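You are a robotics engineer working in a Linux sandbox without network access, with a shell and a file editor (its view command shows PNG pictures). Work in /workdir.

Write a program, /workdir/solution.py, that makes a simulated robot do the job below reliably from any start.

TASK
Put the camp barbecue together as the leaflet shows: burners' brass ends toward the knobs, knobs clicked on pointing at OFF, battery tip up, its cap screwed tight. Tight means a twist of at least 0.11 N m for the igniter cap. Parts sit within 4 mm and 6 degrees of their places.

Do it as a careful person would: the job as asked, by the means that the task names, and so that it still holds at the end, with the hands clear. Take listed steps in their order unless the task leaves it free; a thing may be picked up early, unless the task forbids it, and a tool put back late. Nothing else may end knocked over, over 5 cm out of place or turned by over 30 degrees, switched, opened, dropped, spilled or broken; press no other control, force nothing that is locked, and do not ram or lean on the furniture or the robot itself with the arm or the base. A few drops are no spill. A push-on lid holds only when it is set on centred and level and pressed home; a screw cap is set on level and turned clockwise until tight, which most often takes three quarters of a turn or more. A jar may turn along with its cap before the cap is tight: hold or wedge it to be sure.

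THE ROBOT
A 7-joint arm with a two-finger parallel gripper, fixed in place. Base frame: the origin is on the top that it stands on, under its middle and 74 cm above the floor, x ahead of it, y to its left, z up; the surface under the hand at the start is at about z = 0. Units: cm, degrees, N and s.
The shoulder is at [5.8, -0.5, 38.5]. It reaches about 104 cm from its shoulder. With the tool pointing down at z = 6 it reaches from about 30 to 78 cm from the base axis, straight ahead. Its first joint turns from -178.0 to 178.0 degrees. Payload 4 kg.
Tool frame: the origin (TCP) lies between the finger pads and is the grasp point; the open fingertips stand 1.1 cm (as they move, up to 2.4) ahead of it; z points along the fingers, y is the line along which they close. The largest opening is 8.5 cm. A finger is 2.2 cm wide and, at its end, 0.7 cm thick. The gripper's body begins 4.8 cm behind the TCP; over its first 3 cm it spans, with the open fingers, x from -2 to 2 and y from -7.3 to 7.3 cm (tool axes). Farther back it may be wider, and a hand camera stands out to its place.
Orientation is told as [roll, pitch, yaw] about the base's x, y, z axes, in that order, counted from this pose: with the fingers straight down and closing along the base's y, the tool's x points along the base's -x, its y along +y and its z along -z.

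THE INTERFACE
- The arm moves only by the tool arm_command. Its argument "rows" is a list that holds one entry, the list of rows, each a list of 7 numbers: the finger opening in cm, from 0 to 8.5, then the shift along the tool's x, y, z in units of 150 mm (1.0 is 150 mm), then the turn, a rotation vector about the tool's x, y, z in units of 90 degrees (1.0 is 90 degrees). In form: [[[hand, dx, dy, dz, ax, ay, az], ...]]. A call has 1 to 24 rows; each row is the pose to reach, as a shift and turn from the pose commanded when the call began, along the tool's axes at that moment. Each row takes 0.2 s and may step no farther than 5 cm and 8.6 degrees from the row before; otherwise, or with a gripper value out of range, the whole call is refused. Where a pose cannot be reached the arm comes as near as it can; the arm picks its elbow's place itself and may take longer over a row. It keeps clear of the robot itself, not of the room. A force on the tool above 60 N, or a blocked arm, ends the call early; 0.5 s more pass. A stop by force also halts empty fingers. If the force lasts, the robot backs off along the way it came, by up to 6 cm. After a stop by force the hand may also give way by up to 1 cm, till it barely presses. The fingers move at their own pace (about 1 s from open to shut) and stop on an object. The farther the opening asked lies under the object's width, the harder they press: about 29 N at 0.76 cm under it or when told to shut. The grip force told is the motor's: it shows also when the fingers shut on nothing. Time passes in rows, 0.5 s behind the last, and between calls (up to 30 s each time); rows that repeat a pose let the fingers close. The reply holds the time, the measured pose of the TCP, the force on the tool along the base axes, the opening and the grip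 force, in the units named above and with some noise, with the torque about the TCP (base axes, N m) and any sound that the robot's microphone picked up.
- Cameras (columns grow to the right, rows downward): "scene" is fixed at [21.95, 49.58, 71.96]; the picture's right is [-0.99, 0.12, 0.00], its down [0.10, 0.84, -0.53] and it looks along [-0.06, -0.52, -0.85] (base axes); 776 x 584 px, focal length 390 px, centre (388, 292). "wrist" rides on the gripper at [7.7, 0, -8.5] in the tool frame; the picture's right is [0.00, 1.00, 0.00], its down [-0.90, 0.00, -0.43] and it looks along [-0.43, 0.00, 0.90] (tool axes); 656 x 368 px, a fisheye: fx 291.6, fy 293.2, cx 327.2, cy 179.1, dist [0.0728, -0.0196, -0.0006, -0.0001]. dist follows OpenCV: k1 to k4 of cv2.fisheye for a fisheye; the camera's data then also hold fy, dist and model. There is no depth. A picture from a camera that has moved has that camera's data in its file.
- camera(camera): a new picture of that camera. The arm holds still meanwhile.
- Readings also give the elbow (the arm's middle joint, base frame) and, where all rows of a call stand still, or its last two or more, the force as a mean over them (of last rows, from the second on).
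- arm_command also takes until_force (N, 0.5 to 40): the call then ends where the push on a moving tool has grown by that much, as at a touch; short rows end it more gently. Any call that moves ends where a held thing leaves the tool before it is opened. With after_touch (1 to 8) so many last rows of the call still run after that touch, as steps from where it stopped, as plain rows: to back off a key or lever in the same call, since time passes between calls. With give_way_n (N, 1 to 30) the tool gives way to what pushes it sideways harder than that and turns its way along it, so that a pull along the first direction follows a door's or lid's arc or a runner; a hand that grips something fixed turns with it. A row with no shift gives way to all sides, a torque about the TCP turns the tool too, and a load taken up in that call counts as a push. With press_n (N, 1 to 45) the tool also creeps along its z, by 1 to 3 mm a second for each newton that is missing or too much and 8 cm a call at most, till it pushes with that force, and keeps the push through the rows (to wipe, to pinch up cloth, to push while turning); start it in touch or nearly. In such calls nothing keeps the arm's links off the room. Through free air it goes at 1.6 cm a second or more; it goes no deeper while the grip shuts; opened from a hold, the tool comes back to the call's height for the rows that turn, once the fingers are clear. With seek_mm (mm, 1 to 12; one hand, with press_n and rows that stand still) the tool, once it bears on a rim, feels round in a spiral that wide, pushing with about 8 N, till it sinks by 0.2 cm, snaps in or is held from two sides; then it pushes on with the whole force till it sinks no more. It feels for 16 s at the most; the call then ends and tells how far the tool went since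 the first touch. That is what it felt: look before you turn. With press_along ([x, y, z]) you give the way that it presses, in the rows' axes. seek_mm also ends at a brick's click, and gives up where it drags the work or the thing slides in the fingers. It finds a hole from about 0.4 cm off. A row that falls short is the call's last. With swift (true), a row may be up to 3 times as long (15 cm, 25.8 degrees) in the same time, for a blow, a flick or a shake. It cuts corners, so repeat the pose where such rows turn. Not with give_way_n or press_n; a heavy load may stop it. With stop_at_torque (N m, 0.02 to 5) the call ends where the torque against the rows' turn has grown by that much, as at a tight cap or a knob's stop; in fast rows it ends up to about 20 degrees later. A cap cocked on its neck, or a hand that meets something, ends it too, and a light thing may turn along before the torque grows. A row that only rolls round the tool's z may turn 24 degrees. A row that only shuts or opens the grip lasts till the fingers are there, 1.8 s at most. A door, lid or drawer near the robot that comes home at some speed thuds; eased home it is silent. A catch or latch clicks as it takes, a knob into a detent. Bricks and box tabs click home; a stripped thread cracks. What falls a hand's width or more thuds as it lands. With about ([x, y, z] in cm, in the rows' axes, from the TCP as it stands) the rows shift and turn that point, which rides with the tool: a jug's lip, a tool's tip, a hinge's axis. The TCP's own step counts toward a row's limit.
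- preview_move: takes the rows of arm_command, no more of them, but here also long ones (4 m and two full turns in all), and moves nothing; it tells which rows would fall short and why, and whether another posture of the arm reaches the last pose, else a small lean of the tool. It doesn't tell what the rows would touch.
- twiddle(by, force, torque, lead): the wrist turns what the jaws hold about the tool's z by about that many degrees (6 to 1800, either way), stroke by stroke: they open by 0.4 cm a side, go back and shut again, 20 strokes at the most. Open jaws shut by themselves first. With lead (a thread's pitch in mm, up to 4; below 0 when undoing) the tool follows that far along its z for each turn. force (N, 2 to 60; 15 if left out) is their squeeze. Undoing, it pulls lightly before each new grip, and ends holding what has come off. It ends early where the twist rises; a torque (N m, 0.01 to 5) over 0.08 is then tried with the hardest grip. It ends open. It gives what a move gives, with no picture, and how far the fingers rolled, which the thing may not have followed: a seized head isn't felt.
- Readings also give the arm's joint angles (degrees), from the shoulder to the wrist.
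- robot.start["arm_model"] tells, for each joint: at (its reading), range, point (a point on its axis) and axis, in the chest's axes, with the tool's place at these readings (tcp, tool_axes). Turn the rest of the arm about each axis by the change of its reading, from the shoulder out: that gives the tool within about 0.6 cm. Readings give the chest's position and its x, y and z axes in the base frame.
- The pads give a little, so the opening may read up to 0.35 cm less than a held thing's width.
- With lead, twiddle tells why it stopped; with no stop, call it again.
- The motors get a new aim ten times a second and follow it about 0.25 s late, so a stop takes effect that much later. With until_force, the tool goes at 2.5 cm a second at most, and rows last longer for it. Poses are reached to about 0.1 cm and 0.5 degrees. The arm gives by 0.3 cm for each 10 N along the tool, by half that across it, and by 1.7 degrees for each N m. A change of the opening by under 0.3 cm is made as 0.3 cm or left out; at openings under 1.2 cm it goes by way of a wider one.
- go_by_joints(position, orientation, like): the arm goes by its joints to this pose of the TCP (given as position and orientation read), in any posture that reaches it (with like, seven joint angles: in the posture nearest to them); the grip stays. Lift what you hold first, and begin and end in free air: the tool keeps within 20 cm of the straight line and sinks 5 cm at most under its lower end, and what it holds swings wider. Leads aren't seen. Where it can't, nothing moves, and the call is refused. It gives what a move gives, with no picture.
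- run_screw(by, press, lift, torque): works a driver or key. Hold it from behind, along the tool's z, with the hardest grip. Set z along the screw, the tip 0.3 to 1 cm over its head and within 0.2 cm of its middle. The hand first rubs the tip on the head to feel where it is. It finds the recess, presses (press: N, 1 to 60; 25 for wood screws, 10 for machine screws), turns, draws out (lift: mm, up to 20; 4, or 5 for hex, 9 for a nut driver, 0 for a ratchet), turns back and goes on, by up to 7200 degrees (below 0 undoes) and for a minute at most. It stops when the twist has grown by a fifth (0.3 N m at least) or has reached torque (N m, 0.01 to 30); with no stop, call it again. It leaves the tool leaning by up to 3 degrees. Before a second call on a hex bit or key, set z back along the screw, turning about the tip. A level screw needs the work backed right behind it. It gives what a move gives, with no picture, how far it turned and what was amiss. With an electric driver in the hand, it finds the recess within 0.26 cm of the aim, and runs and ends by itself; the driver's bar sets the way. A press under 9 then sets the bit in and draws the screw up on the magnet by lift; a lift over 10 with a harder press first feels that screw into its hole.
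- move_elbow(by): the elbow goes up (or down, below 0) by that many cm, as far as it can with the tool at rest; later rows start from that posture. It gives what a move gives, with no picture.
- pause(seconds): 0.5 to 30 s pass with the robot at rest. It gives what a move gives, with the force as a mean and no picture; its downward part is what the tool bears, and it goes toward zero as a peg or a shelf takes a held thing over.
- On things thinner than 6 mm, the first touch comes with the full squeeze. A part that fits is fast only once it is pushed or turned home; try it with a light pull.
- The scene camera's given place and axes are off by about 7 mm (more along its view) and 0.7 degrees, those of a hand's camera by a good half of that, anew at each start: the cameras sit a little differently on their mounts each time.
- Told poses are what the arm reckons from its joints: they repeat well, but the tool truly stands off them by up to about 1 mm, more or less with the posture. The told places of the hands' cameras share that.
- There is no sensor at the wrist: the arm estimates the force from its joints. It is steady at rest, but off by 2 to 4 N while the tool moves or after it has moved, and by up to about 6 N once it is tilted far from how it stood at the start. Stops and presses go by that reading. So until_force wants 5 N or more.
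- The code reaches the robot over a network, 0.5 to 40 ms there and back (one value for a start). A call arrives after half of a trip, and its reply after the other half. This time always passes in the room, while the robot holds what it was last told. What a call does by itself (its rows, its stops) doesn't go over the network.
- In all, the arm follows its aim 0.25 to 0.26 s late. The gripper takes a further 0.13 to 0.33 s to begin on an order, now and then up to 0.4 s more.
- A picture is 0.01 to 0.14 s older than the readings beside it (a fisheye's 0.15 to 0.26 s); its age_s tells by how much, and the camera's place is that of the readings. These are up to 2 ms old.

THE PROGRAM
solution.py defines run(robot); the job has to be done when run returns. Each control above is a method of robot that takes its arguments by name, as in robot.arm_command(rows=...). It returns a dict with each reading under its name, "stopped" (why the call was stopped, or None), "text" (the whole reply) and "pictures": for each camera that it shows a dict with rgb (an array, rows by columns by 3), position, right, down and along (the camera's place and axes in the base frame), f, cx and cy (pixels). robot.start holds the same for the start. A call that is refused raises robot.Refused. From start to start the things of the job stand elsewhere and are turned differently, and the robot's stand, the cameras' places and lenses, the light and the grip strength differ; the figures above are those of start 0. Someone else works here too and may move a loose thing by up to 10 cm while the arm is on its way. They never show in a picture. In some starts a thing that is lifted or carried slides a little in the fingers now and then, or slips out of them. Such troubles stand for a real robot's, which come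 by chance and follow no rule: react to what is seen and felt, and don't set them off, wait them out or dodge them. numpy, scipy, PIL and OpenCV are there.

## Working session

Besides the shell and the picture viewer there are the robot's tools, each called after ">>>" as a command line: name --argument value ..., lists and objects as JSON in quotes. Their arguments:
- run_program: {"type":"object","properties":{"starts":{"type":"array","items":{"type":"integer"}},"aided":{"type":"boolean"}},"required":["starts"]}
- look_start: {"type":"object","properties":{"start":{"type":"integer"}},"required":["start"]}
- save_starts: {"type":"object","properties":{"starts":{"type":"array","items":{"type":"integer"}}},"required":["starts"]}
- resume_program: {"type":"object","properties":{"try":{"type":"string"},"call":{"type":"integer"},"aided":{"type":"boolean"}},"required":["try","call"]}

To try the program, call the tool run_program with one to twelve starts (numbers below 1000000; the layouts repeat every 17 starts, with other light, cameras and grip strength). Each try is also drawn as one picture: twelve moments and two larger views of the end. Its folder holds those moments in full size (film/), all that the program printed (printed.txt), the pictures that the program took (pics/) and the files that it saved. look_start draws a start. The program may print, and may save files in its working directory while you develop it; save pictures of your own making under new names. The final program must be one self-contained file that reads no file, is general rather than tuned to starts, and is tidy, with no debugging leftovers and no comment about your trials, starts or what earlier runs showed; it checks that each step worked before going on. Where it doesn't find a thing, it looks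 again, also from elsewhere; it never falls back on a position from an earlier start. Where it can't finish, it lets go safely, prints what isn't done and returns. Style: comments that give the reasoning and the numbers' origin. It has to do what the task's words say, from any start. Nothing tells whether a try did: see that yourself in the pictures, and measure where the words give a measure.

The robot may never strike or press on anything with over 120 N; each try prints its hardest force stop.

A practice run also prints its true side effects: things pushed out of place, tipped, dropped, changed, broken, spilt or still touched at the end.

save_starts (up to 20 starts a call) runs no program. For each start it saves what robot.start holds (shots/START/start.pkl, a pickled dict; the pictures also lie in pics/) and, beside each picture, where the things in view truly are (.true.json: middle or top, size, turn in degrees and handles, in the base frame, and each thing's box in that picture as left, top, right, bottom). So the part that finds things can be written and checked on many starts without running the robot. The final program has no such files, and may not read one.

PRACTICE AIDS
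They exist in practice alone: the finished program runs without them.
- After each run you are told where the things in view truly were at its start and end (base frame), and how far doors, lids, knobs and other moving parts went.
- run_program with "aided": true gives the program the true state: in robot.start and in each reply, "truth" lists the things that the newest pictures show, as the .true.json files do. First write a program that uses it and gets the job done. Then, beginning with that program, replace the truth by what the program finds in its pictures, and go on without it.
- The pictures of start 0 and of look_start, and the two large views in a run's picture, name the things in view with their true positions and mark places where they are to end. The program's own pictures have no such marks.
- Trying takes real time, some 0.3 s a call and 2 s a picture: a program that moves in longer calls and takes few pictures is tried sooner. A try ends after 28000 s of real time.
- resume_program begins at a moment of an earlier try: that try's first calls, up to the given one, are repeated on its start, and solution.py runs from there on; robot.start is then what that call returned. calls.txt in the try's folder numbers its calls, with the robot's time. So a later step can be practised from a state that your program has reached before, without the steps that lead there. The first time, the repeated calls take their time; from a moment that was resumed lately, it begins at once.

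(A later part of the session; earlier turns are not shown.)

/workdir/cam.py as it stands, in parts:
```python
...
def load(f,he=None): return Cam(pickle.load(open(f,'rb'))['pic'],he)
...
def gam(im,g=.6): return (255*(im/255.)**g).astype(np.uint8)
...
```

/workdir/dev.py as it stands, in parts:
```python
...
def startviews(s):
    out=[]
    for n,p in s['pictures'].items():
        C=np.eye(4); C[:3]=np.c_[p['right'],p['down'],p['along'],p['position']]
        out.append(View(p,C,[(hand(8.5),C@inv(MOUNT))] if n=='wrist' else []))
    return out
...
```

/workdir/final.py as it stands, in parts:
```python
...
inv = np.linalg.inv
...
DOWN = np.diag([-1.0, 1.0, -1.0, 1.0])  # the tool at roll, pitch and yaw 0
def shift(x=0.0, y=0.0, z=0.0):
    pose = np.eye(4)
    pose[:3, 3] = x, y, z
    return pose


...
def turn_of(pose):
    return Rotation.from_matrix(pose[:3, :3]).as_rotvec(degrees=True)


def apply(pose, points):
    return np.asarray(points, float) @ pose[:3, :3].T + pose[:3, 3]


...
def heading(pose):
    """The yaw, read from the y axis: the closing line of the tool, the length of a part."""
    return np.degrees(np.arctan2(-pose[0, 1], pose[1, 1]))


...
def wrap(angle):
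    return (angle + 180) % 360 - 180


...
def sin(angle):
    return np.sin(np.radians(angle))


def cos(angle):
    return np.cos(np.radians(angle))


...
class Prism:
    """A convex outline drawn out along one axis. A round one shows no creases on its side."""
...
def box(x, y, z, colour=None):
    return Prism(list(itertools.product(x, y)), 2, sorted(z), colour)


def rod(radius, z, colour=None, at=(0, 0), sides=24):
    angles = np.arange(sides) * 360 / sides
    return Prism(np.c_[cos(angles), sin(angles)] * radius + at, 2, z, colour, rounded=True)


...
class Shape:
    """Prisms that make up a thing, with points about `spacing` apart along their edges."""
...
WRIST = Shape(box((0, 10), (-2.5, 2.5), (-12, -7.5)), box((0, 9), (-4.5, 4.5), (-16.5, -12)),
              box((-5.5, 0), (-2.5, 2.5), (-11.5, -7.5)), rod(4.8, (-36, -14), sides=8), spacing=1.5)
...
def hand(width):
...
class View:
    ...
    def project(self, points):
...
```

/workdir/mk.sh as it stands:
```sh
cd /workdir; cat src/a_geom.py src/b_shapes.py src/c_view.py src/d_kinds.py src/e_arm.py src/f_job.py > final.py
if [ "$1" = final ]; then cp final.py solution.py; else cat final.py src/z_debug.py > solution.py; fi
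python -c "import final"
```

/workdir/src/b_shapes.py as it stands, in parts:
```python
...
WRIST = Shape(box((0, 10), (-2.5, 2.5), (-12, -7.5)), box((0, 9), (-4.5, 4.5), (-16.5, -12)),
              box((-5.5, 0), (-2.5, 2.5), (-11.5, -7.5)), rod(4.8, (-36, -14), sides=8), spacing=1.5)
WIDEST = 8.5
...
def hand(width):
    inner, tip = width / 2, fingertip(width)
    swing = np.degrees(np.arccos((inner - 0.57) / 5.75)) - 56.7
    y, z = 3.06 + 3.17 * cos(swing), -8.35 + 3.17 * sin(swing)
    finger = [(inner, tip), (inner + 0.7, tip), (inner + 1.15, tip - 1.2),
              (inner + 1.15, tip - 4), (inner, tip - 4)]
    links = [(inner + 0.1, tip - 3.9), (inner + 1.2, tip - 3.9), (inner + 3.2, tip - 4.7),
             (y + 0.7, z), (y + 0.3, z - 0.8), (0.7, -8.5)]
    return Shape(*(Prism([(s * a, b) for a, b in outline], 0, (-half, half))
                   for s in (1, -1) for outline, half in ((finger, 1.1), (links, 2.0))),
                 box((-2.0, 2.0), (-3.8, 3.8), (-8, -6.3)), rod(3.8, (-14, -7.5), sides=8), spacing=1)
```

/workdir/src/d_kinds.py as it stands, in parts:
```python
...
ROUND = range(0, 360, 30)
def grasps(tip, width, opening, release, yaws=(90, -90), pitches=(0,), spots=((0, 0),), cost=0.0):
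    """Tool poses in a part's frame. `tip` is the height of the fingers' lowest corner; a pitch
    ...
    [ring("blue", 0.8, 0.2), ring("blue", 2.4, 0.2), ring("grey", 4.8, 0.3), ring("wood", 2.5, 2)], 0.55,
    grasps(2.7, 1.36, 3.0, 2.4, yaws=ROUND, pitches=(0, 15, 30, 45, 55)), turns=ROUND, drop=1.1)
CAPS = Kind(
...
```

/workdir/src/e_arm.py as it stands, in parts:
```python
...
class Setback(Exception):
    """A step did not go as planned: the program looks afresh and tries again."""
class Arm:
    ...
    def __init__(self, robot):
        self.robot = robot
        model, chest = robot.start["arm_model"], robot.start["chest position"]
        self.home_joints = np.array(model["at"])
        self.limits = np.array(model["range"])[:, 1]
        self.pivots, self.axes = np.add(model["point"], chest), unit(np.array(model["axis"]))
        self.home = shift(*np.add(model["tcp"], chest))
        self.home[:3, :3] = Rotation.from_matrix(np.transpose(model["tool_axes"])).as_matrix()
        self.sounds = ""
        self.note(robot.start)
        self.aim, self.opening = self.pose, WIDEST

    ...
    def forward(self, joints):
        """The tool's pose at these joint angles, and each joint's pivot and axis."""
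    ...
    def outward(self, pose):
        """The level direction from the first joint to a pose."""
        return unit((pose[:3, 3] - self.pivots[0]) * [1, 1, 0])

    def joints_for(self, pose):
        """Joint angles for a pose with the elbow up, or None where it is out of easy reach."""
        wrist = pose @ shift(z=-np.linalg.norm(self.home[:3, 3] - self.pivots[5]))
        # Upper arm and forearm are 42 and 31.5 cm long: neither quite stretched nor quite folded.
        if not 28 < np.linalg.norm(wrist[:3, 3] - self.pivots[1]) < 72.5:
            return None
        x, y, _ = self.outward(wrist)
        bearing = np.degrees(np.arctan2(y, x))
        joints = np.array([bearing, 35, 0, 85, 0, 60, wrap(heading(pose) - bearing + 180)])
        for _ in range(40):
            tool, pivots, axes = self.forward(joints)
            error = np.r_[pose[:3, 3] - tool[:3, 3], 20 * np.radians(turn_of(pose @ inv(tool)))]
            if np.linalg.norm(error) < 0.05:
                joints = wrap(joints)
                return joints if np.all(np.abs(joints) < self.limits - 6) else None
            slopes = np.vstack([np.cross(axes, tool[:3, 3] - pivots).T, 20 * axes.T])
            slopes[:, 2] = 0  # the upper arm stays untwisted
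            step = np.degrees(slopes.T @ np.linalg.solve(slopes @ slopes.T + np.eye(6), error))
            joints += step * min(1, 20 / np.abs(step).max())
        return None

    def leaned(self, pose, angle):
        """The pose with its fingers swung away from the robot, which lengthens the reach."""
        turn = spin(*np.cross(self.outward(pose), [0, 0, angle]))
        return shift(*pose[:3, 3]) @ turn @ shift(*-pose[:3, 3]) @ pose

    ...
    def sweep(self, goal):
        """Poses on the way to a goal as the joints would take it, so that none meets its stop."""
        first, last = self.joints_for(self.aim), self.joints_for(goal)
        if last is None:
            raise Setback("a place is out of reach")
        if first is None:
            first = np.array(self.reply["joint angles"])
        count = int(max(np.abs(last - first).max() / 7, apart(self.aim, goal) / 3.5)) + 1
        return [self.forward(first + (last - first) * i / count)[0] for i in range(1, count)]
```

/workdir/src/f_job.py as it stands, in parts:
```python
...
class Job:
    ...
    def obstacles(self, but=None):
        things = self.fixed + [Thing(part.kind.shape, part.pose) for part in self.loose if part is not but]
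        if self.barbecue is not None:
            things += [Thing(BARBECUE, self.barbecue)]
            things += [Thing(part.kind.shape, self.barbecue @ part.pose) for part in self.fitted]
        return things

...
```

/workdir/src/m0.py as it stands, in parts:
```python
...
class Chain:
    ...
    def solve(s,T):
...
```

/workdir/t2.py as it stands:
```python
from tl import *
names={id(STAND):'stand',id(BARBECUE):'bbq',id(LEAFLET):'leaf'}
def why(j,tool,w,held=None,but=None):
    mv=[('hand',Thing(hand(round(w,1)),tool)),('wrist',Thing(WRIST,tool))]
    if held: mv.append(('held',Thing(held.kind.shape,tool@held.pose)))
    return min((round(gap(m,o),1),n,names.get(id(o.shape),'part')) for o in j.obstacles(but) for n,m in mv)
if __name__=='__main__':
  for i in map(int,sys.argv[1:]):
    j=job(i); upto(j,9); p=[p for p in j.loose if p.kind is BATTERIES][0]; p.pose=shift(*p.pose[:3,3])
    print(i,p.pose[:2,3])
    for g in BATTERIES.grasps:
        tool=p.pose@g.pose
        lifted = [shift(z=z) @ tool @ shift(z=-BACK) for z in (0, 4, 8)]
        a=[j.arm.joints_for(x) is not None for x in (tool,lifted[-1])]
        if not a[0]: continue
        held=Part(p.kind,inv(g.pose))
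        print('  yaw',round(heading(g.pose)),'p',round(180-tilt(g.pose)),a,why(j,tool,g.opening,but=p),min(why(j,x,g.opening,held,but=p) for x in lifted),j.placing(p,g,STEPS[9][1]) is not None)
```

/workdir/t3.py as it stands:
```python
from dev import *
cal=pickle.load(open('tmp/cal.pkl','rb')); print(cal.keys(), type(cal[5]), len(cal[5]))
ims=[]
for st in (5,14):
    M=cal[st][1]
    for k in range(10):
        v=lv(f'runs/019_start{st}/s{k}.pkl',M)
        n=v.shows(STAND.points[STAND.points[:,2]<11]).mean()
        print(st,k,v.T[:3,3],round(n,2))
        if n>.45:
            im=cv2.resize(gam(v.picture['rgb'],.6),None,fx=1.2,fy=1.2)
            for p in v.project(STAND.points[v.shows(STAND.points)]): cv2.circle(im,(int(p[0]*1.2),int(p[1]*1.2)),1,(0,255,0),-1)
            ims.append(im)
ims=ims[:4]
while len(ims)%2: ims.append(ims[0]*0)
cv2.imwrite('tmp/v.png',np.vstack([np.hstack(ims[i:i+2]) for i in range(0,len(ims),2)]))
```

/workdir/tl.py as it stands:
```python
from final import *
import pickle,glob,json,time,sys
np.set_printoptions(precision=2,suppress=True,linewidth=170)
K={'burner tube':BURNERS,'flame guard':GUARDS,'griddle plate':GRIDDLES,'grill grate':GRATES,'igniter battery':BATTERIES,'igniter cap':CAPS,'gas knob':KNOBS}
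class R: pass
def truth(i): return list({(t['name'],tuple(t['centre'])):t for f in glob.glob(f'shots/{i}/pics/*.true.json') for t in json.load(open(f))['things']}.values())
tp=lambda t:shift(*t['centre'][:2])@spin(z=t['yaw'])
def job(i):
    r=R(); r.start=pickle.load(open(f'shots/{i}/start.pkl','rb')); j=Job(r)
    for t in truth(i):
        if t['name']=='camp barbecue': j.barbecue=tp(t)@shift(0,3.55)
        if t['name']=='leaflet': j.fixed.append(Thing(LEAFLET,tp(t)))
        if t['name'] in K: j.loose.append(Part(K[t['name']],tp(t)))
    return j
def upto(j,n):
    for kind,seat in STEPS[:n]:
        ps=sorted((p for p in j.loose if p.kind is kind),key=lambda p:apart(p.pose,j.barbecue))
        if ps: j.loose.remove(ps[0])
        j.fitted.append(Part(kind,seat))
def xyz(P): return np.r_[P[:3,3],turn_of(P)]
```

View /workdir/tmp/v.png

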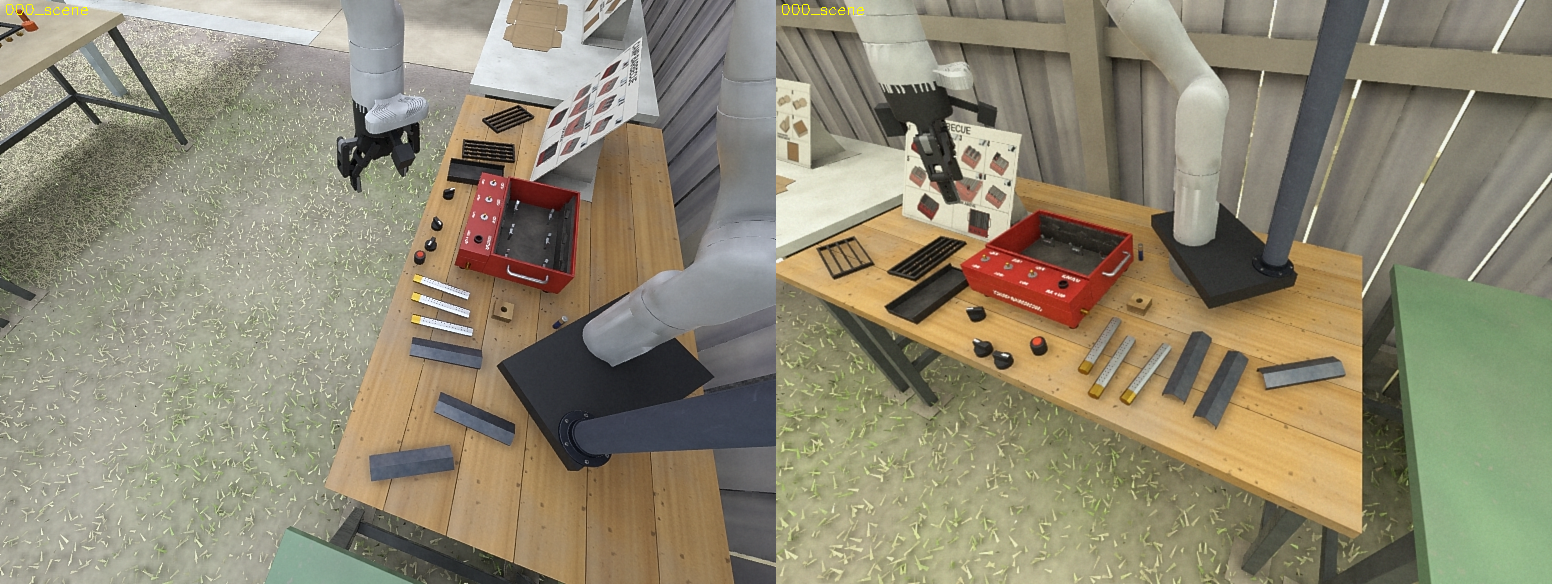

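```bash
cd /workdir && python - <<'E'
import pickle
cal=pickle.load(open('tmp/cal.pkl','rb')); print(cal.keys()); print([type(x) for x in list(cal.values())[0]])
E
sed -i 's/; print(cal.keys.*//; s/M=cal\[st\]\[1\]/M=[v for k,v in cal.items() if str(k).rstrip("\/").endswith("start%d"%st)][0][1]/' t3.py; python t3.py
```

```text
dict_keys(['runs/019_start0', 'runs/019_start12', 'runs/019_start14', 'runs/019_start3', 'runs/019_start5', 'runs/019_start8'])
[<class 'numpy.ndarray'>, <class 'numpy.ndarray'>]
5 0 [38.43 -7.12 21.99] 0.15
5 1 [43.33 -9.34 25.99] 0.24
5 2 [36.42 -2.15 24.03] 0.11
5 3 [42.76 -2.98 20.  ] 0.22
5 4 [ 80.58 -24.84  29.95] 0.0
5 5 [ 68.12 -11.91  29.99] 0.3
5 6 [51.43  5.38 29.96] 0.23
5 7 [33.38 24.05 30.  ] 0.73
5 8 [15.24 42.74 29.97] 0.45
5 9 [20.42 11.53 27.98] 0.9
14 0 [37.76 -7.37 22.06] 0.16
14 1 [42.72 -9.47 26.  ] 0.28
14 2 [35.61 -2.34 24.02] 0.11
14 3 [41.96 -3.11 20.  ] 0.29
14 4 [ 80.12 -24.33  30.05] 0.0
14 5 [ 67.48 -11.55  29.98] 0.36
14 6 [50.5   5.38 29.95] 0.39
14 7 [32.1  23.74 29.99] 0.71
14 8 [13.71 42.15 30.01] 0.46
14 9 [19.42 11.05 27.97] 0.95
```

View /workdir/tmp/v.png

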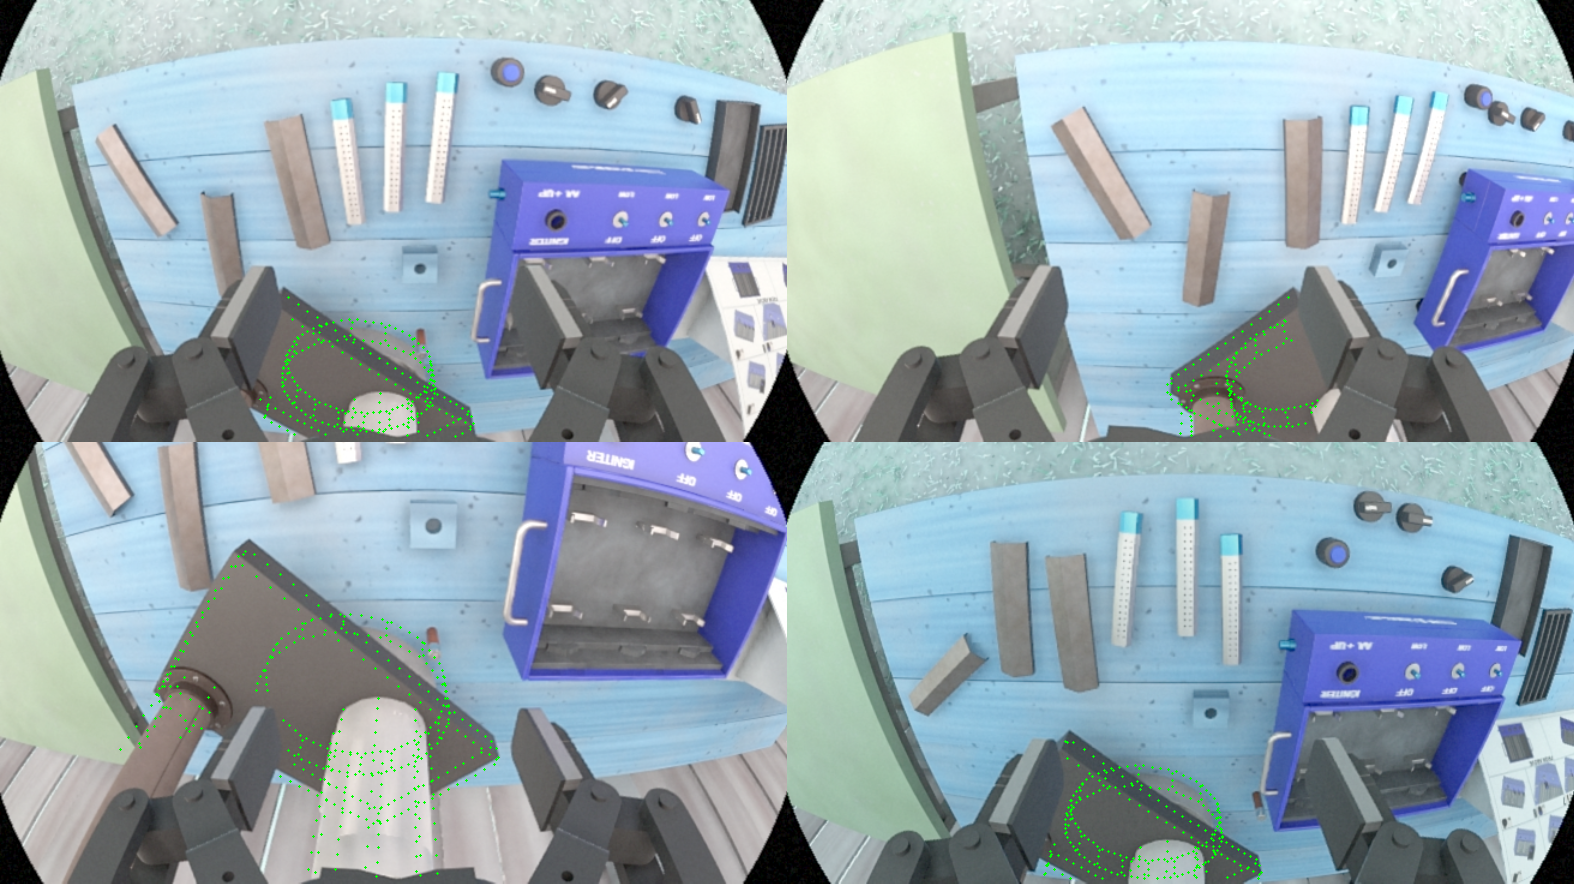

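```bash
cd /workdir && python - <<'E'
s=open('src/e_arm.py').read()
a=s.index("    def joints_for"); b=s.index("    def leaned")
s=s[:a]+'''    def joints_for(self, pose):
        """Joint angles for a pose with the elbow up, or None where it is out of easy reach."""
        wrist = pose @ shift(z=-np.linalg.norm(self.home[:3, 3] - self.pivots[5]))
        # Upper arm and forearm are 42 and 31.5 cm long: neither quite stretched nor quite folded.
        if not 27 < np.linalg.norm(wrist[:3, 3] - self.pivots[1]) < 72.5:
            return None
        x, y, _ = self.outward(wrist)
        bearing = np.degrees(np.arctan2(y, x))
        joints = np.array([bearing, 35, 0, 85, 0, 60, wrap(heading(pose) - bearing + 180)])
        for _ in range(40):
            joints = np.clip(joints, -self.limits, self.limits)
            tool, pivots, axes = self.forward(joints)
            error = np.r_[pose[:3, 3] - tool[:3, 3], 20 * np.radians(turn_of(pose @ inv(tool)))]
            if np.linalg.norm(error) < 0.1:
                return joints
            slopes = np.vstack([np.cross(axes, tool[:3, 3] - pivots).T, 20 * axes.T])
            # The upper arm twists only where the others cannot do it; a joint at its limit stays.
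            eased = slopes * [1, 1, 0.05, 1, 1, 1, 1] * (np.abs(joints) < self.limits)
            step = np.degrees(eased.T @ np.linalg.solve(slopes @ eased.T + 0.2 * np.eye(6), error))
            joints += step * min(1, 20 / np.abs(step).max())
        return None

'''+s[b:]
s=s.replace('''        self.limits = np.array(model["range"])[:, 1]
''','''        self.limits = np.array(model["range"])[:, 1] - [15, 5, 105, 0, 15, 5, 15]
''')
s=s.replace('''        first, last = self.joints_for(self.aim), self.joints_for(goal)
        if last is None:
            raise Setback("a place is out of reach")
        if first is None:
            first = np.array(self.reply["joint angles"])
''','''        first, last = np.array(self.reply["joint angles"]), self.joints_for(goal)
        if last is None:
            raise Setback("a place is out of reach")
''')
open('src/e_arm.py','w').write(s)
s=open('src/b_shapes.py').read()
s=s.replace('''    return Shape(*(Prism([(s * a, b) for a, b in outline], 0, (-half, half))
                   for s in (1, -1) for outline, half in ((finger, 1.1), (links, 2.0))),''','''    knuckle = [(inner + 0.1, tip - 3.9), (inner + 1.3, tip - 3.9), (2, -8.5), (0.7, -8.5)]
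    return Shape(*(Prism([(s * a, b) for a, b in outline], 0, (-half, half))
                   for s in (1, -1) for outline, half in ((finger, 1.1), (links, 1.4), (knuckle, 2.0))),''')
open('src/b_shapes.py','w').write(s)
s=open('src/d_kinds.py').read()
s=s.replace("yaws=ROUND, pitches=(0, 15, 30, 45, 55))","yaws=range(0, 360, 15), pitches=(0, 15, -15, 30, 40, 50))")
open('src/d_kinds.py','w').write(s)
E
sh mk.sh; python t2.py 5 12 14 | sed 's/np.float64//g'; time python t.py
```

```text
5 [14.1  0. ]
  yaw 0 p 40 [True, True] ((-1.3), 'wrist', 'bbq') ((-0.5), 'hand', 'bbq') True
  yaw 0 p 50 [True, True] ((-1.5), 'hand', 'bbq') ((-1.5), 'wrist', 'bbq') True
  yaw 15 p 40 [True, True] ((-1.0), 'wrist', 'bbq') ((-0.2), 'hand', 'bbq') True
  yaw 15 p 50 [True, True] ((-1.8), 'wrist', 'bbq') ((-1.0), 'wrist', 'bbq') True
  yaw 30 p 40 [True, True] ((-0.1), 'hand', 'bbq') ((0.6), 'hand', 'bbq') True
  yaw 30 p 50 [True, True] ((-0.6), 'hand', 'bbq') ((-0.6), 'hand', 'bbq') True
  yaw 45 p 40 [True, True] ((-0.2), 'hand', 'bbq') ((0.4), 'hand', 'bbq') True
  yaw 45 p 50 [True, True] ((-1.0), 'hand', 'bbq') ((0.1), 'hand', 'bbq') True
  yaw 60 p 40 [True, True] ((-0.8), 'hand', 'stand') ((0.5), 'hand', 'stand') True
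  yaw 60 p 50 [True, True] ((-0.5), 'hand', 'stand') ((0.9), 'hand', 'stand') True
  yaw 75 p 50 [True, True] ((-1.2), 'hand', 'stand') ((-0.8), 'hand', 'stand') True
  yaw 90 p 50 [True, True] ((-1.2), 'hand', 'stand') ((-1.3), 'hand', 'stand') True
  yaw 105 p 50 [True, True] ((-1.7), 'hand', 'stand') ((-1.4), 'wrist', 'stand') True
  yaw -105 p 50 [True, False] ((-1.9), 'hand', 'stand') ((-1.3), 'hand', 'stand') True
  yaw -90 p 50 [True, True] ((-1.2), 'hand', 'stand') ((-1.2), 'hand', 'stand') True
  yaw -75 p 50 [True, True] ((-1.3), 'hand', 'stand') ((-0.8), 'hand', 'stand') True
  yaw -60 p 40 [True, True] ((-0.8), 'hand', 'stand') ((-0.2), 'hand', 'bbq') True
  yaw -60 p 50 [True, True] ((-0.7), 'hand', 'bbq') ((-1.3), 'hand', 'bbq') True
  yaw -45 p 40 [True, True] ((-1.6), 'wrist', 'bbq') ((-0.1), 'wrist', 'bbq') True
  yaw -45 p 50 [True, True] ((-2.0), 'hand', 'bbq') ((-1.7), 'wrist', 'bbq') True
  yaw -30 p 40 [True, True] ((-1.9), 'wrist', 'part') ((-0.1), 'wrist', 'bbq') True
  yaw -30 p 50 [True, True] ((-2.2), 'hand', 'part') ((-1.6), 'wrist', 'part') True
  yaw -15 p 40 [True, True] ((-1.9), 'wrist', 'bbq') ((-0.1), 'wrist', 'part') True
  yaw -15 p 50 [True, True] ((-2.1), 'hand', 'bbq') ((-1.5), 'wrist', 'part') True
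12 [18.4 -6.1]
  yaw 0 p 30 [True, True] ((-0.8), 'hand', 'bbq') ((-0.8), 'hand', 'bbq') True
  yaw 0 p 40 [True, True] ((-1.9), 'wrist', 'part') ((-1.2), 'hand', 'bbq') True
  yaw 0 p 50 [True, True] ((-2.1), 'hand', 'part') ((-1.5), 'wrist', 'part') True
  yaw 15 p 30 [True, True] ((-0.8), 'wrist', 'part') ((-0.3), 'hand', 'bbq') True
  yaw 15 p 40 [True, True] ((-1.8), 'wrist', 'part') ((-1.2), 'hand', 'bbq') True
  yaw 15 p 50 [True, True] ((-2.1), 'hand', 'part') ((-1.6), 'wrist', 'part') True
  yaw 30 p 30 [True, True] ((-1.0), 'hand', 'bbq') ((-0.9), 'hand', 'bbq') True
  yaw 30 p 40 [True, True] ((-1.8), 'wrist', 'bbq') ((-1.3), 'hand', 'part') True
  yaw 30 p 50 [True, True] ((-2.1), 'hand', 'part') ((-1.6), 'wrist', 'part') True
  yaw 45 p 40 [True, True] ((-1.3), 'hand', 'part') ((-1.2), 'hand', 'part') True
  yaw 45 p 50 [True, True] ((-1.8), 'hand', 'bbq') ((-1.3), 'hand', 'part') True
  yaw 60 p 40 [True, True] ((-1.4), 'hand', 'part') ((-1.3), 'hand', 'bbq') True
  yaw 60 p 50 [True, True] ((-1.4), 'hand', 'part') ((-1.3), 'hand', 'part') True
  yaw 75 p 50 [True, True] ((-1.0), 'hand', 'bbq') ((-0.7), 'hand', 'bbq') True
  yaw -135 p 50 [True, False] ((-1.6), 'hand', 'stand') ((-1.4), 'hand', 'stand') True
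  yaw -120 p 50 [True, True] ((-1.2), 'hand', 'stand') ((-1.3), 'hand', 'stand') True
  yaw -105 p 40 [True, True] ((-0.6), 'hand', 'stand') ((0.2), 'hand', 'stand') True
  yaw -105 p 50 [True, True] ((-1.2), 'hand', 'stand') ((-0.5), 'hand', 'stand') True
  yaw -90 p 40 [True, True] ((0.2), 'hand', 'stand') ((1.1), 'hand', 'stand') True
  yaw -90 p 50 [True, True] ((0.2), 'hand', 'stand') ((1.1), 'hand', 'stand') True
  yaw -75 p 30 [True, True] ((-0.5), 'hand', 'bbq') ((0.7), 'hand', 'bbq') True
  yaw -75 p 40 [True, True] ((-0.1), 'hand', 'bbq') ((1.0), 'hand', 'bbq') True
  yaw -75 p 50 [True, True] ((0.3), 'hand', 'bbq') ((1.4), 'hand', 'bbq') True
  yaw -60 p 30 [True, True] ((-1.2), 'hand', 'bbq') ((-0.2), 'hand', 'bbq') True
  yaw -60 p 40 [True, True] ((-1.1), 'hand', 'bbq') ((-0.1), 'hand', 'bbq') True
  yaw -60 p 50 [True, True] ((-0.6), 'hand', 'part') ((-0.1), 'hand', 'bbq') True
  yaw -45 p 30 [True, True] ((-1.4), 'hand', 'part') ((-0.6), 'hand', 'bbq') True
  yaw -45 p 40 [True, True] ((-1.3), 'hand', 'part') ((-1.1), 'hand', 'bbq') True
  yaw -45 p 50 [True, True] ((-1.3), 'hand', 'part') ((-1.2), 'hand', 'part') True
  yaw -30 p 30 [True, True] ((-1.4), 'hand', 'bbq') ((-0.8), 'hand', 'bbq') True
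  yaw -30 p 40 [True, True] ((-1.5), 'wrist', 'bbq') ((-1.2), 'hand', 'part') True
  yaw -30 p 50 [True, True] ((-1.9), 'hand', 'bbq') ((-1.7), 'wrist', 'bbq') True
  yaw -15 p 30 [True, True] ((-1.4), 'hand', 'bbq') ((-0.8), 'hand', 'bbq') True
  yaw -15 p 40 [True, True] ((-1.9), 'wrist', 'part') ((-1.2), 'hand', 'part') True
  yaw -15 p 50 [True, True] ((-2.1), 'hand', 'part') ((-1.6), 'wrist', 'part') True
14 [16.8 -8.1]
  yaw 0 p 30 [True, True] ((-1.3), 'hand', 'bbq') ((-0.8), 'hand', 'bbq') True
  yaw 0 p 40 [True, True] ((-1.9), 'wrist', 'part') ((-1.1), 'hand', 'part') True
  yaw 0 p 50 [True, True] ((-2.0), 'hand', 'part') ((-1.6), 'wrist', 'part') True
  yaw 15 p 30 [True, True] ((-1.0), 'hand', 'bbq') ((-0.6), 'hand', 'bbq') True
  yaw 15 p 40 [True, True] ((-1.9), 'wrist', 'part') ((-1.2), 'hand', 'bbq') True
  yaw 15 p 50 [True, True] ((-2.0), 'hand', 'part') ((-1.6), 'wrist', 'part') True
  yaw 30 p 40 [True, True] ((-1.9), 'wrist', 'part') ((-1.2), 'hand', 'bbq') True
  yaw 30 p 50 [True, True] ((-2.0), 'hand', 'part') ((-1.5), 'wrist', 'part') True
  yaw 45 p 40 [True, True] ((-1.7), 'wrist', 'bbq') ((-1.2), 'hand', 'part') True
  yaw 45 p 50 [True, True] ((-2.0), 'hand', 'bbq') ((-1.5), 'wrist', 'bbq') True
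  yaw 60 p 50 [True, True] ((-2.0), 'wrist', 'bbq') ((-1.4), 'hand', 'part') True
  yaw 75 p 50 [True, False] ((-1.3), 'hand', 'part') ((-1.1), 'hand', 'bbq') True
  yaw -135 p 50 [True, True] ((-1.6), 'hand', 'stand') ((-1.2), 'hand', 'stand') True
  yaw -120 p 40 [True, True] ((-1.2), 'hand', 'stand') ((-1.3), 'hand', 'stand') True
  yaw -120 p 50 [True, True] ((-1.2), 'hand', 'stand') ((-1.2), 'hand', 'stand') True
  yaw -105 p 40 [True, True] ((-1.3), 'hand', 'stand') ((-0.9), 'hand', 'stand') True
  yaw -105 p 50 [True, True] ((-1.0), 'hand', 'stand') ((-1.2), 'hand', 'stand') True
  yaw -90 p 30 [True, True] ((-0.7), 'hand', 'stand') ((0.4), 'hand', 'stand') True
  yaw -90 p 40 [True, True] ((-1.0), 'hand', 'stand') ((0.4), 'hand', 'stand') True
  yaw -90 p 50 [True, True] ((-1.0), 'hand', 'stand') ((0.3), 'hand', 'stand') True
  yaw -75 p 30 [True, True] ((-0.1), 'hand', 'bbq') ((1.1), 'hand', 'bbq') True
  yaw -75 p 40 [True, True] ((0.3), 'hand', 'bbq') ((1.5), 'hand', 'bbq') True
  yaw -75 p 50 [True, True] ((0.6), 'hand', 'stand') ((1.6), 'hand', 'stand') True
  yaw -60 p 30 [True, True] ((-1.1), 'hand', 'bbq') ((0.2), 'hand', 'bbq') True
  yaw -60 p 40 [True, True] ((-1.1), 'hand', 'bbq') ((0.3), 'hand', 'bbq') True
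  yaw -60 p 50 [True, True] ((-0.6), 'hand', 'bbq') ((0.2), 'hand', 'bbq') True
  yaw -45 p 30 [True, True] ((-1.3), 'hand', 'bbq') ((-0.6), 'hand', 'bbq') True
  yaw -45 p 40 [True, True] ((-1.3), 'hand', 'part') ((-1.2), 'hand', 'bbq') True
  yaw -45 p 50 [True, True] ((-1.4), 'hand', 'part') ((-1.4), 'hand', 'bbq') True
  yaw -30 p 30 [True, True] ((-1.4), 'hand', 'bbq') ((-0.7), 'hand', 'bbq') True
  yaw -30 p 40 [True, True] ((-1.4), 'hand', 'part') ((-1.2), 'hand', 'bbq') True
  yaw -30 p 50 [True, True] ((-1.7), 'hand', 'bbq') ((-1.4), 'hand', 'bbq') True
  yaw -15 p 30 [True, True] ((-1.4), 'hand', 'bbq') ((-0.7), 'hand', 'bbq') True
  yaw -15 p 40 [True, True] ((-1.9), 'wrist', 'bbq') ((-1.2), 'hand', 'part') True
  yaw -15 p 50 [True, True] ((-2.1), 'hand', 'bbq') ((-1.6), 'wrist', 'part') True
0 burr6 bur(0.7) burr6 fla fla fla gri grap8 GRA- batp15 ign kno kno kno 1
1 burr6 bur(0.8) burr6 fla fla fla grip8(0.7) GRA-- GRA- bat ign kno kno kno 1
2 burr6(0.6) BUR-- burr6 fla fla fla gri GRA-- GRA- batp40 ign kno kno kno 3
3 burr6 bur burp30r9 fla fla fla gri GRA-- GRA- batp30 ign kno kno kno 3
4 burr6 bur burr6(0.8) fla fla fla gri grap8 GRA- bat ign kno knop12 knop12(0.4) 2
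5 burr6 bur burr6 fla fla flar6 gri gra GRA- BAT- ign kno kno kno 1
6 burr6 bur burr6 fla fla fla gri grap8 GRA- batp15 ign kno kno knop12B 2
7 burr6 bur burr6 fla fla(0.7) fla gri GRA-- GRA- batp15 ign kno kno knop12 1
8 burr6 bur burp30r9(0.8) fla fla fla gri grap16 GRA- bat ign kno kno knop12 2
9 burr6 bur(0.7) burr6 fla fla fla gri GRA-- GRA- batp15 ign kno kno knop12B 2
10 burr6 bur burr9 fla fla flar9 gri(0.7) gra GRA- batp15 ign kno kno kno 1
11 burr6 bur burr6 fla fla fla gri grap8 GRA- batp30 ign(0.7) kno kno kno 1
12 burr6 bur burp30r9 fla fla flar3 gri(0.4) gra GRA- batp50(0.8) ign kno kno knop12B 3
13 burr6 bur burr9 fla fla FLA- gri gra GRA- batp15 ign kno kno knop12 1
14 burr6 bur(0.7) burr6 fla fla flar6 gri gra GRA- batp50(0.5) ign kno kno knoB(0.4) 3
15 burr6 bur burr6 fla fla fla gri gra GRA- batp30 ign kno knop12 knop12(0.1) 2
16 burr6 bur burp30r9 fla fla fla gri GRA-- GRA- bat ign kno kno knop12B 3
real	0m31.791s
user	0m31.634s
sys	0m0.078s
```

```bash
cd /workdir && cat > t3.py <<'E'
from dev import *
ims=[]
for st in (4,11,12,16):
    s=pickle.load(open(f'shots/{st}/start.pkl','rb'))
    v=startviews(s)[0 if list(s['pictures'])[0]=='scene' else 1]
    T=shift(*s['position'])@DOWN
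    P=np.vstack([hand(8.5).points,WRIST.points[WRIST.points[:,2]>-20]])
    px=v.project(apply(T,P)); lo=np.clip(px.min(0)-15,0,None).astype(int); hi=(px.max(0)+15).astype(int)
    k=480/(hi-lo).max()
    im=cv2.resize(gam(v.picture['rgb'][lo[1]:hi[1],lo[0]:hi[0],::-1],.5),None,fx=k,fy=k,interpolation=cv2.INTER_CUBIC)
    raw=im.copy()
    for p in px: q=(p-lo)*k; cv2.circle(im,(int(q[0]),int(q[1])),1,(0,255,0),-1)
    ims.append(np.vstack([cv2.copyMakeBorder(i,0,490-i.shape[0],0,490-i.shape[1],0) for i in (raw,im)]))
cv2.imwrite('tmp/v.png',np.hstack(ims))
E
python t3.py
```

```text
(no output)
```

View /workdir/tmp/v.png

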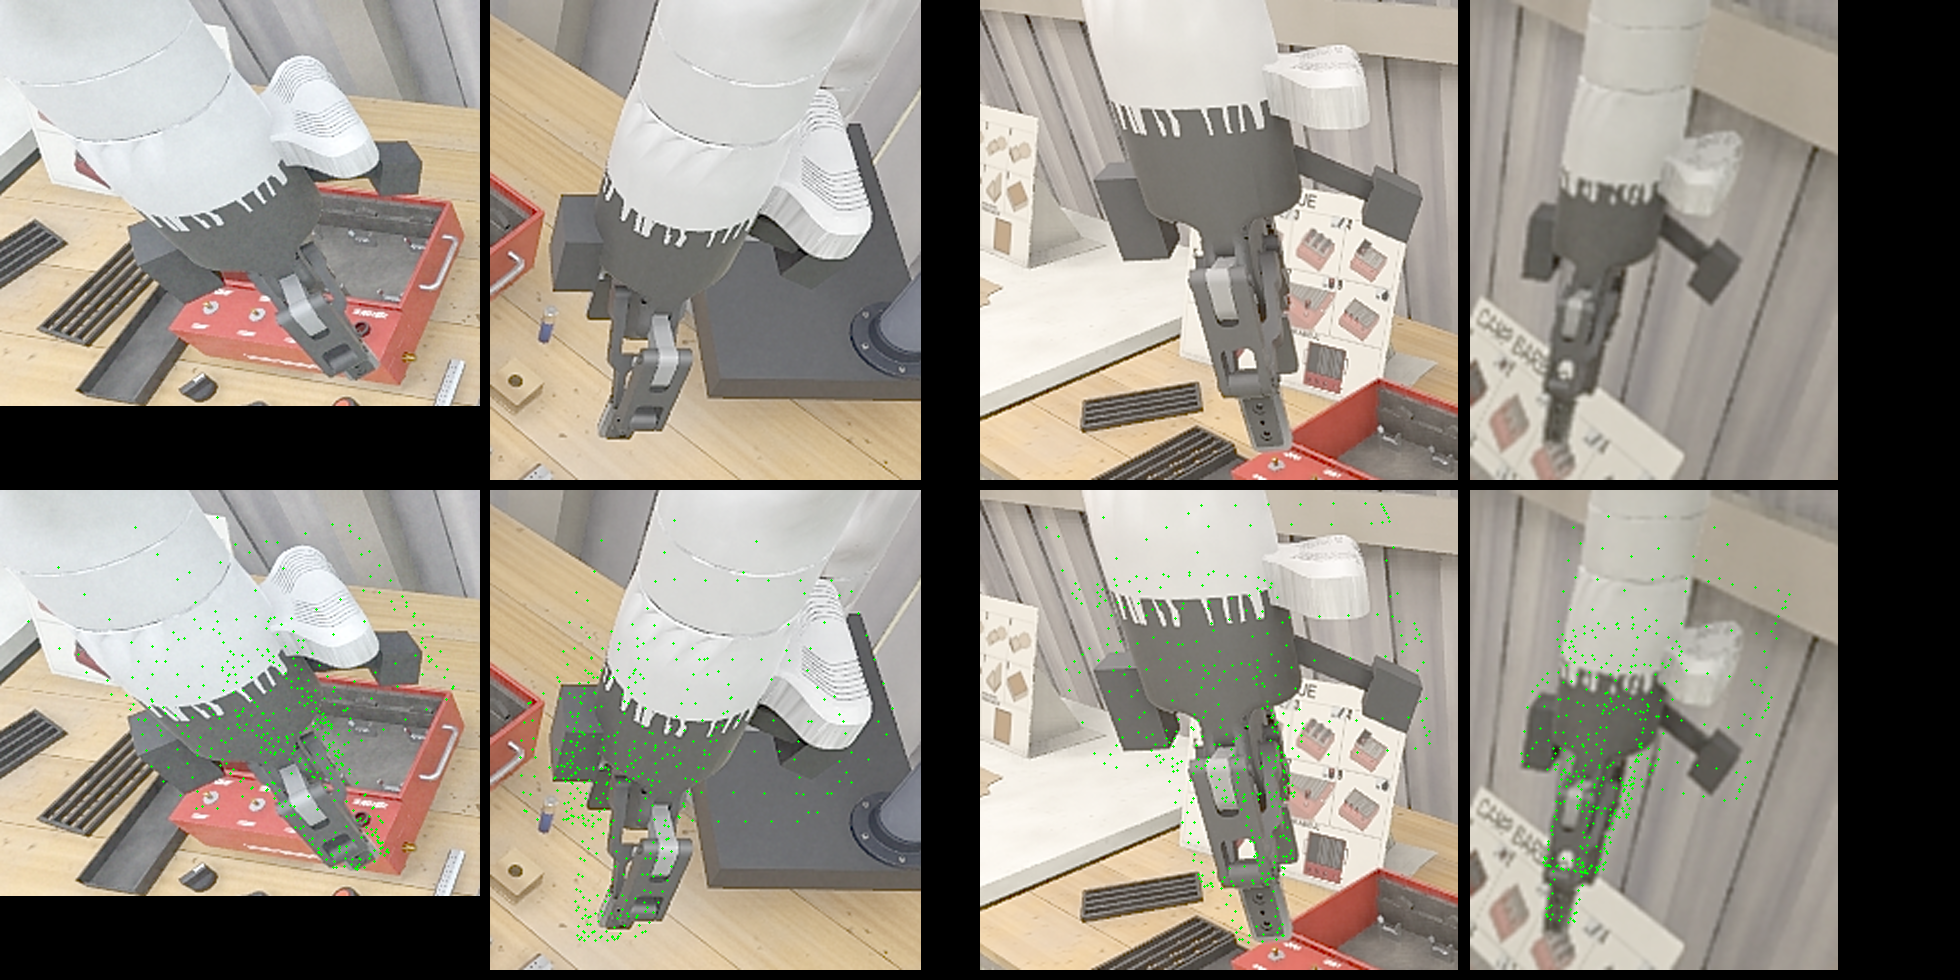

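```bash
cd /workdir && python - <<'E'
s=open('src/b_shapes.py').read()
s=s.replace("box((-2.0, 2.0), (-3.8, 3.8), (-8, -6.3)), rod(3.8, (-14, -7.5), sides=8), spacing=1)","box((-2.0, 2.0), (-3.8, 3.8), (-8.7, -6.3)), rod(3.8, (-14, -8.7), sides=12), spacing=1)")
s=s.replace("(links, 1.4)","(links, 1.3)")
s=s.replace("box((-5.5, 0), (-2.5, 2.5), (-11.5, -7.5))","box((-5.5, -3), (-2.3, 2.3), (-11.5, -7.5))")
open('src/b_shapes.py','w').write(s)
s=open('src/d_kinds.py').read()
s=s.replace("    grasps(2.7, 1.36, 3.0, 2.4, yaws=range(0, 360, 15), pitches=(0, 15, -15, 30, 40, 50)), turns=ROUND, drop=1.1)",
"""    grasps(2.7, 1.36, 3.0, 2.4, yaws=ROUND, pitches=(0, 15, -15, 30))
    + grasps(3.2, 1.36, 2.6, 2.4, yaws=range(0, 360, 8), pitches=(30, 37, 44, 51)), turns=ROUND, drop=1.1)""")
open('src/d_kinds.py','w').write(s)
E
sh mk.sh; cat > t3.py <<'E'
from t2 import *
import matplotlib; matplotlib.use('Agg'); import matplotlib.pyplot as plt
fig,ax=plt.subplots(6,3,figsize=(20,19))
for i,a in zip(range(17),ax.flat):
    j=job(i)
    for o in j.obstacles():
        P=apply(inv(j.barbecue)@o.pose,o.shape.points); P=P[P[:,2]<27]; a.plot(P[:,0],P[:,1],'.',ms=1)
    c=apply(inv(j.barbecue),[6,0,0]); t=np.linspace(0,7,100); a.plot(c[0]+73*np.cos(t),c[1]+73*np.sin(t),'k:')
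    a.set_aspect(1); a.set_xlim(-70,75); a.set_ylim(-33,40); a.set_title(i)
plt.tight_layout(); plt.savefig('tmp/v.png',dpi=95)
E
python t3.py || echo nompl
```

```text
nomplTraceback (most recent call last):
  File "/workdir/t3.py", line 2, in <module>
    import matplotlib; matplotlib.use('Agg'); import matplotlib.pyplot as plt
    ^^^^^^^^^^^^^^^^^
ModuleNotFoundError: No module named 'matplotlib'
```

```bash
cd /workdir && cat > t3.py <<'E'
from t2 import *
ims=[]
for i in range(17):
    j=job(i); im=np.full((330,640,3),255,np.uint8); f=lambda p:(int((p[0]+70)*4.4),int((40-p[1])*4.4))
    for o in j.obstacles():
        P=apply(inv(j.barbecue)@o.pose,o.shape.points); P=P[P[:,2]<27]
        for p in P: cv2.circle(im,f(p),0,(0,0,0) if p[2]<6 else (0,0,255),-1)
    c=apply(inv(j.barbecue),[6,0,0]); cv2.circle(im,f(c),int(73*4.4),(255,0,0),1); cv2.putText(im,str(i),(5,20),0,.7,(0,0,0),2); cv2.rectangle(im,(0,0),(639,329),(0,0,0))
    ims.append(im)
ims.append(ims[0]*0)
cv2.imwrite('tmp/v.png',np.vstack([np.hstack(ims[k:k+3]) for k in range(0,18,3)]))
E
python t3.py
```

```text
(no output)
```

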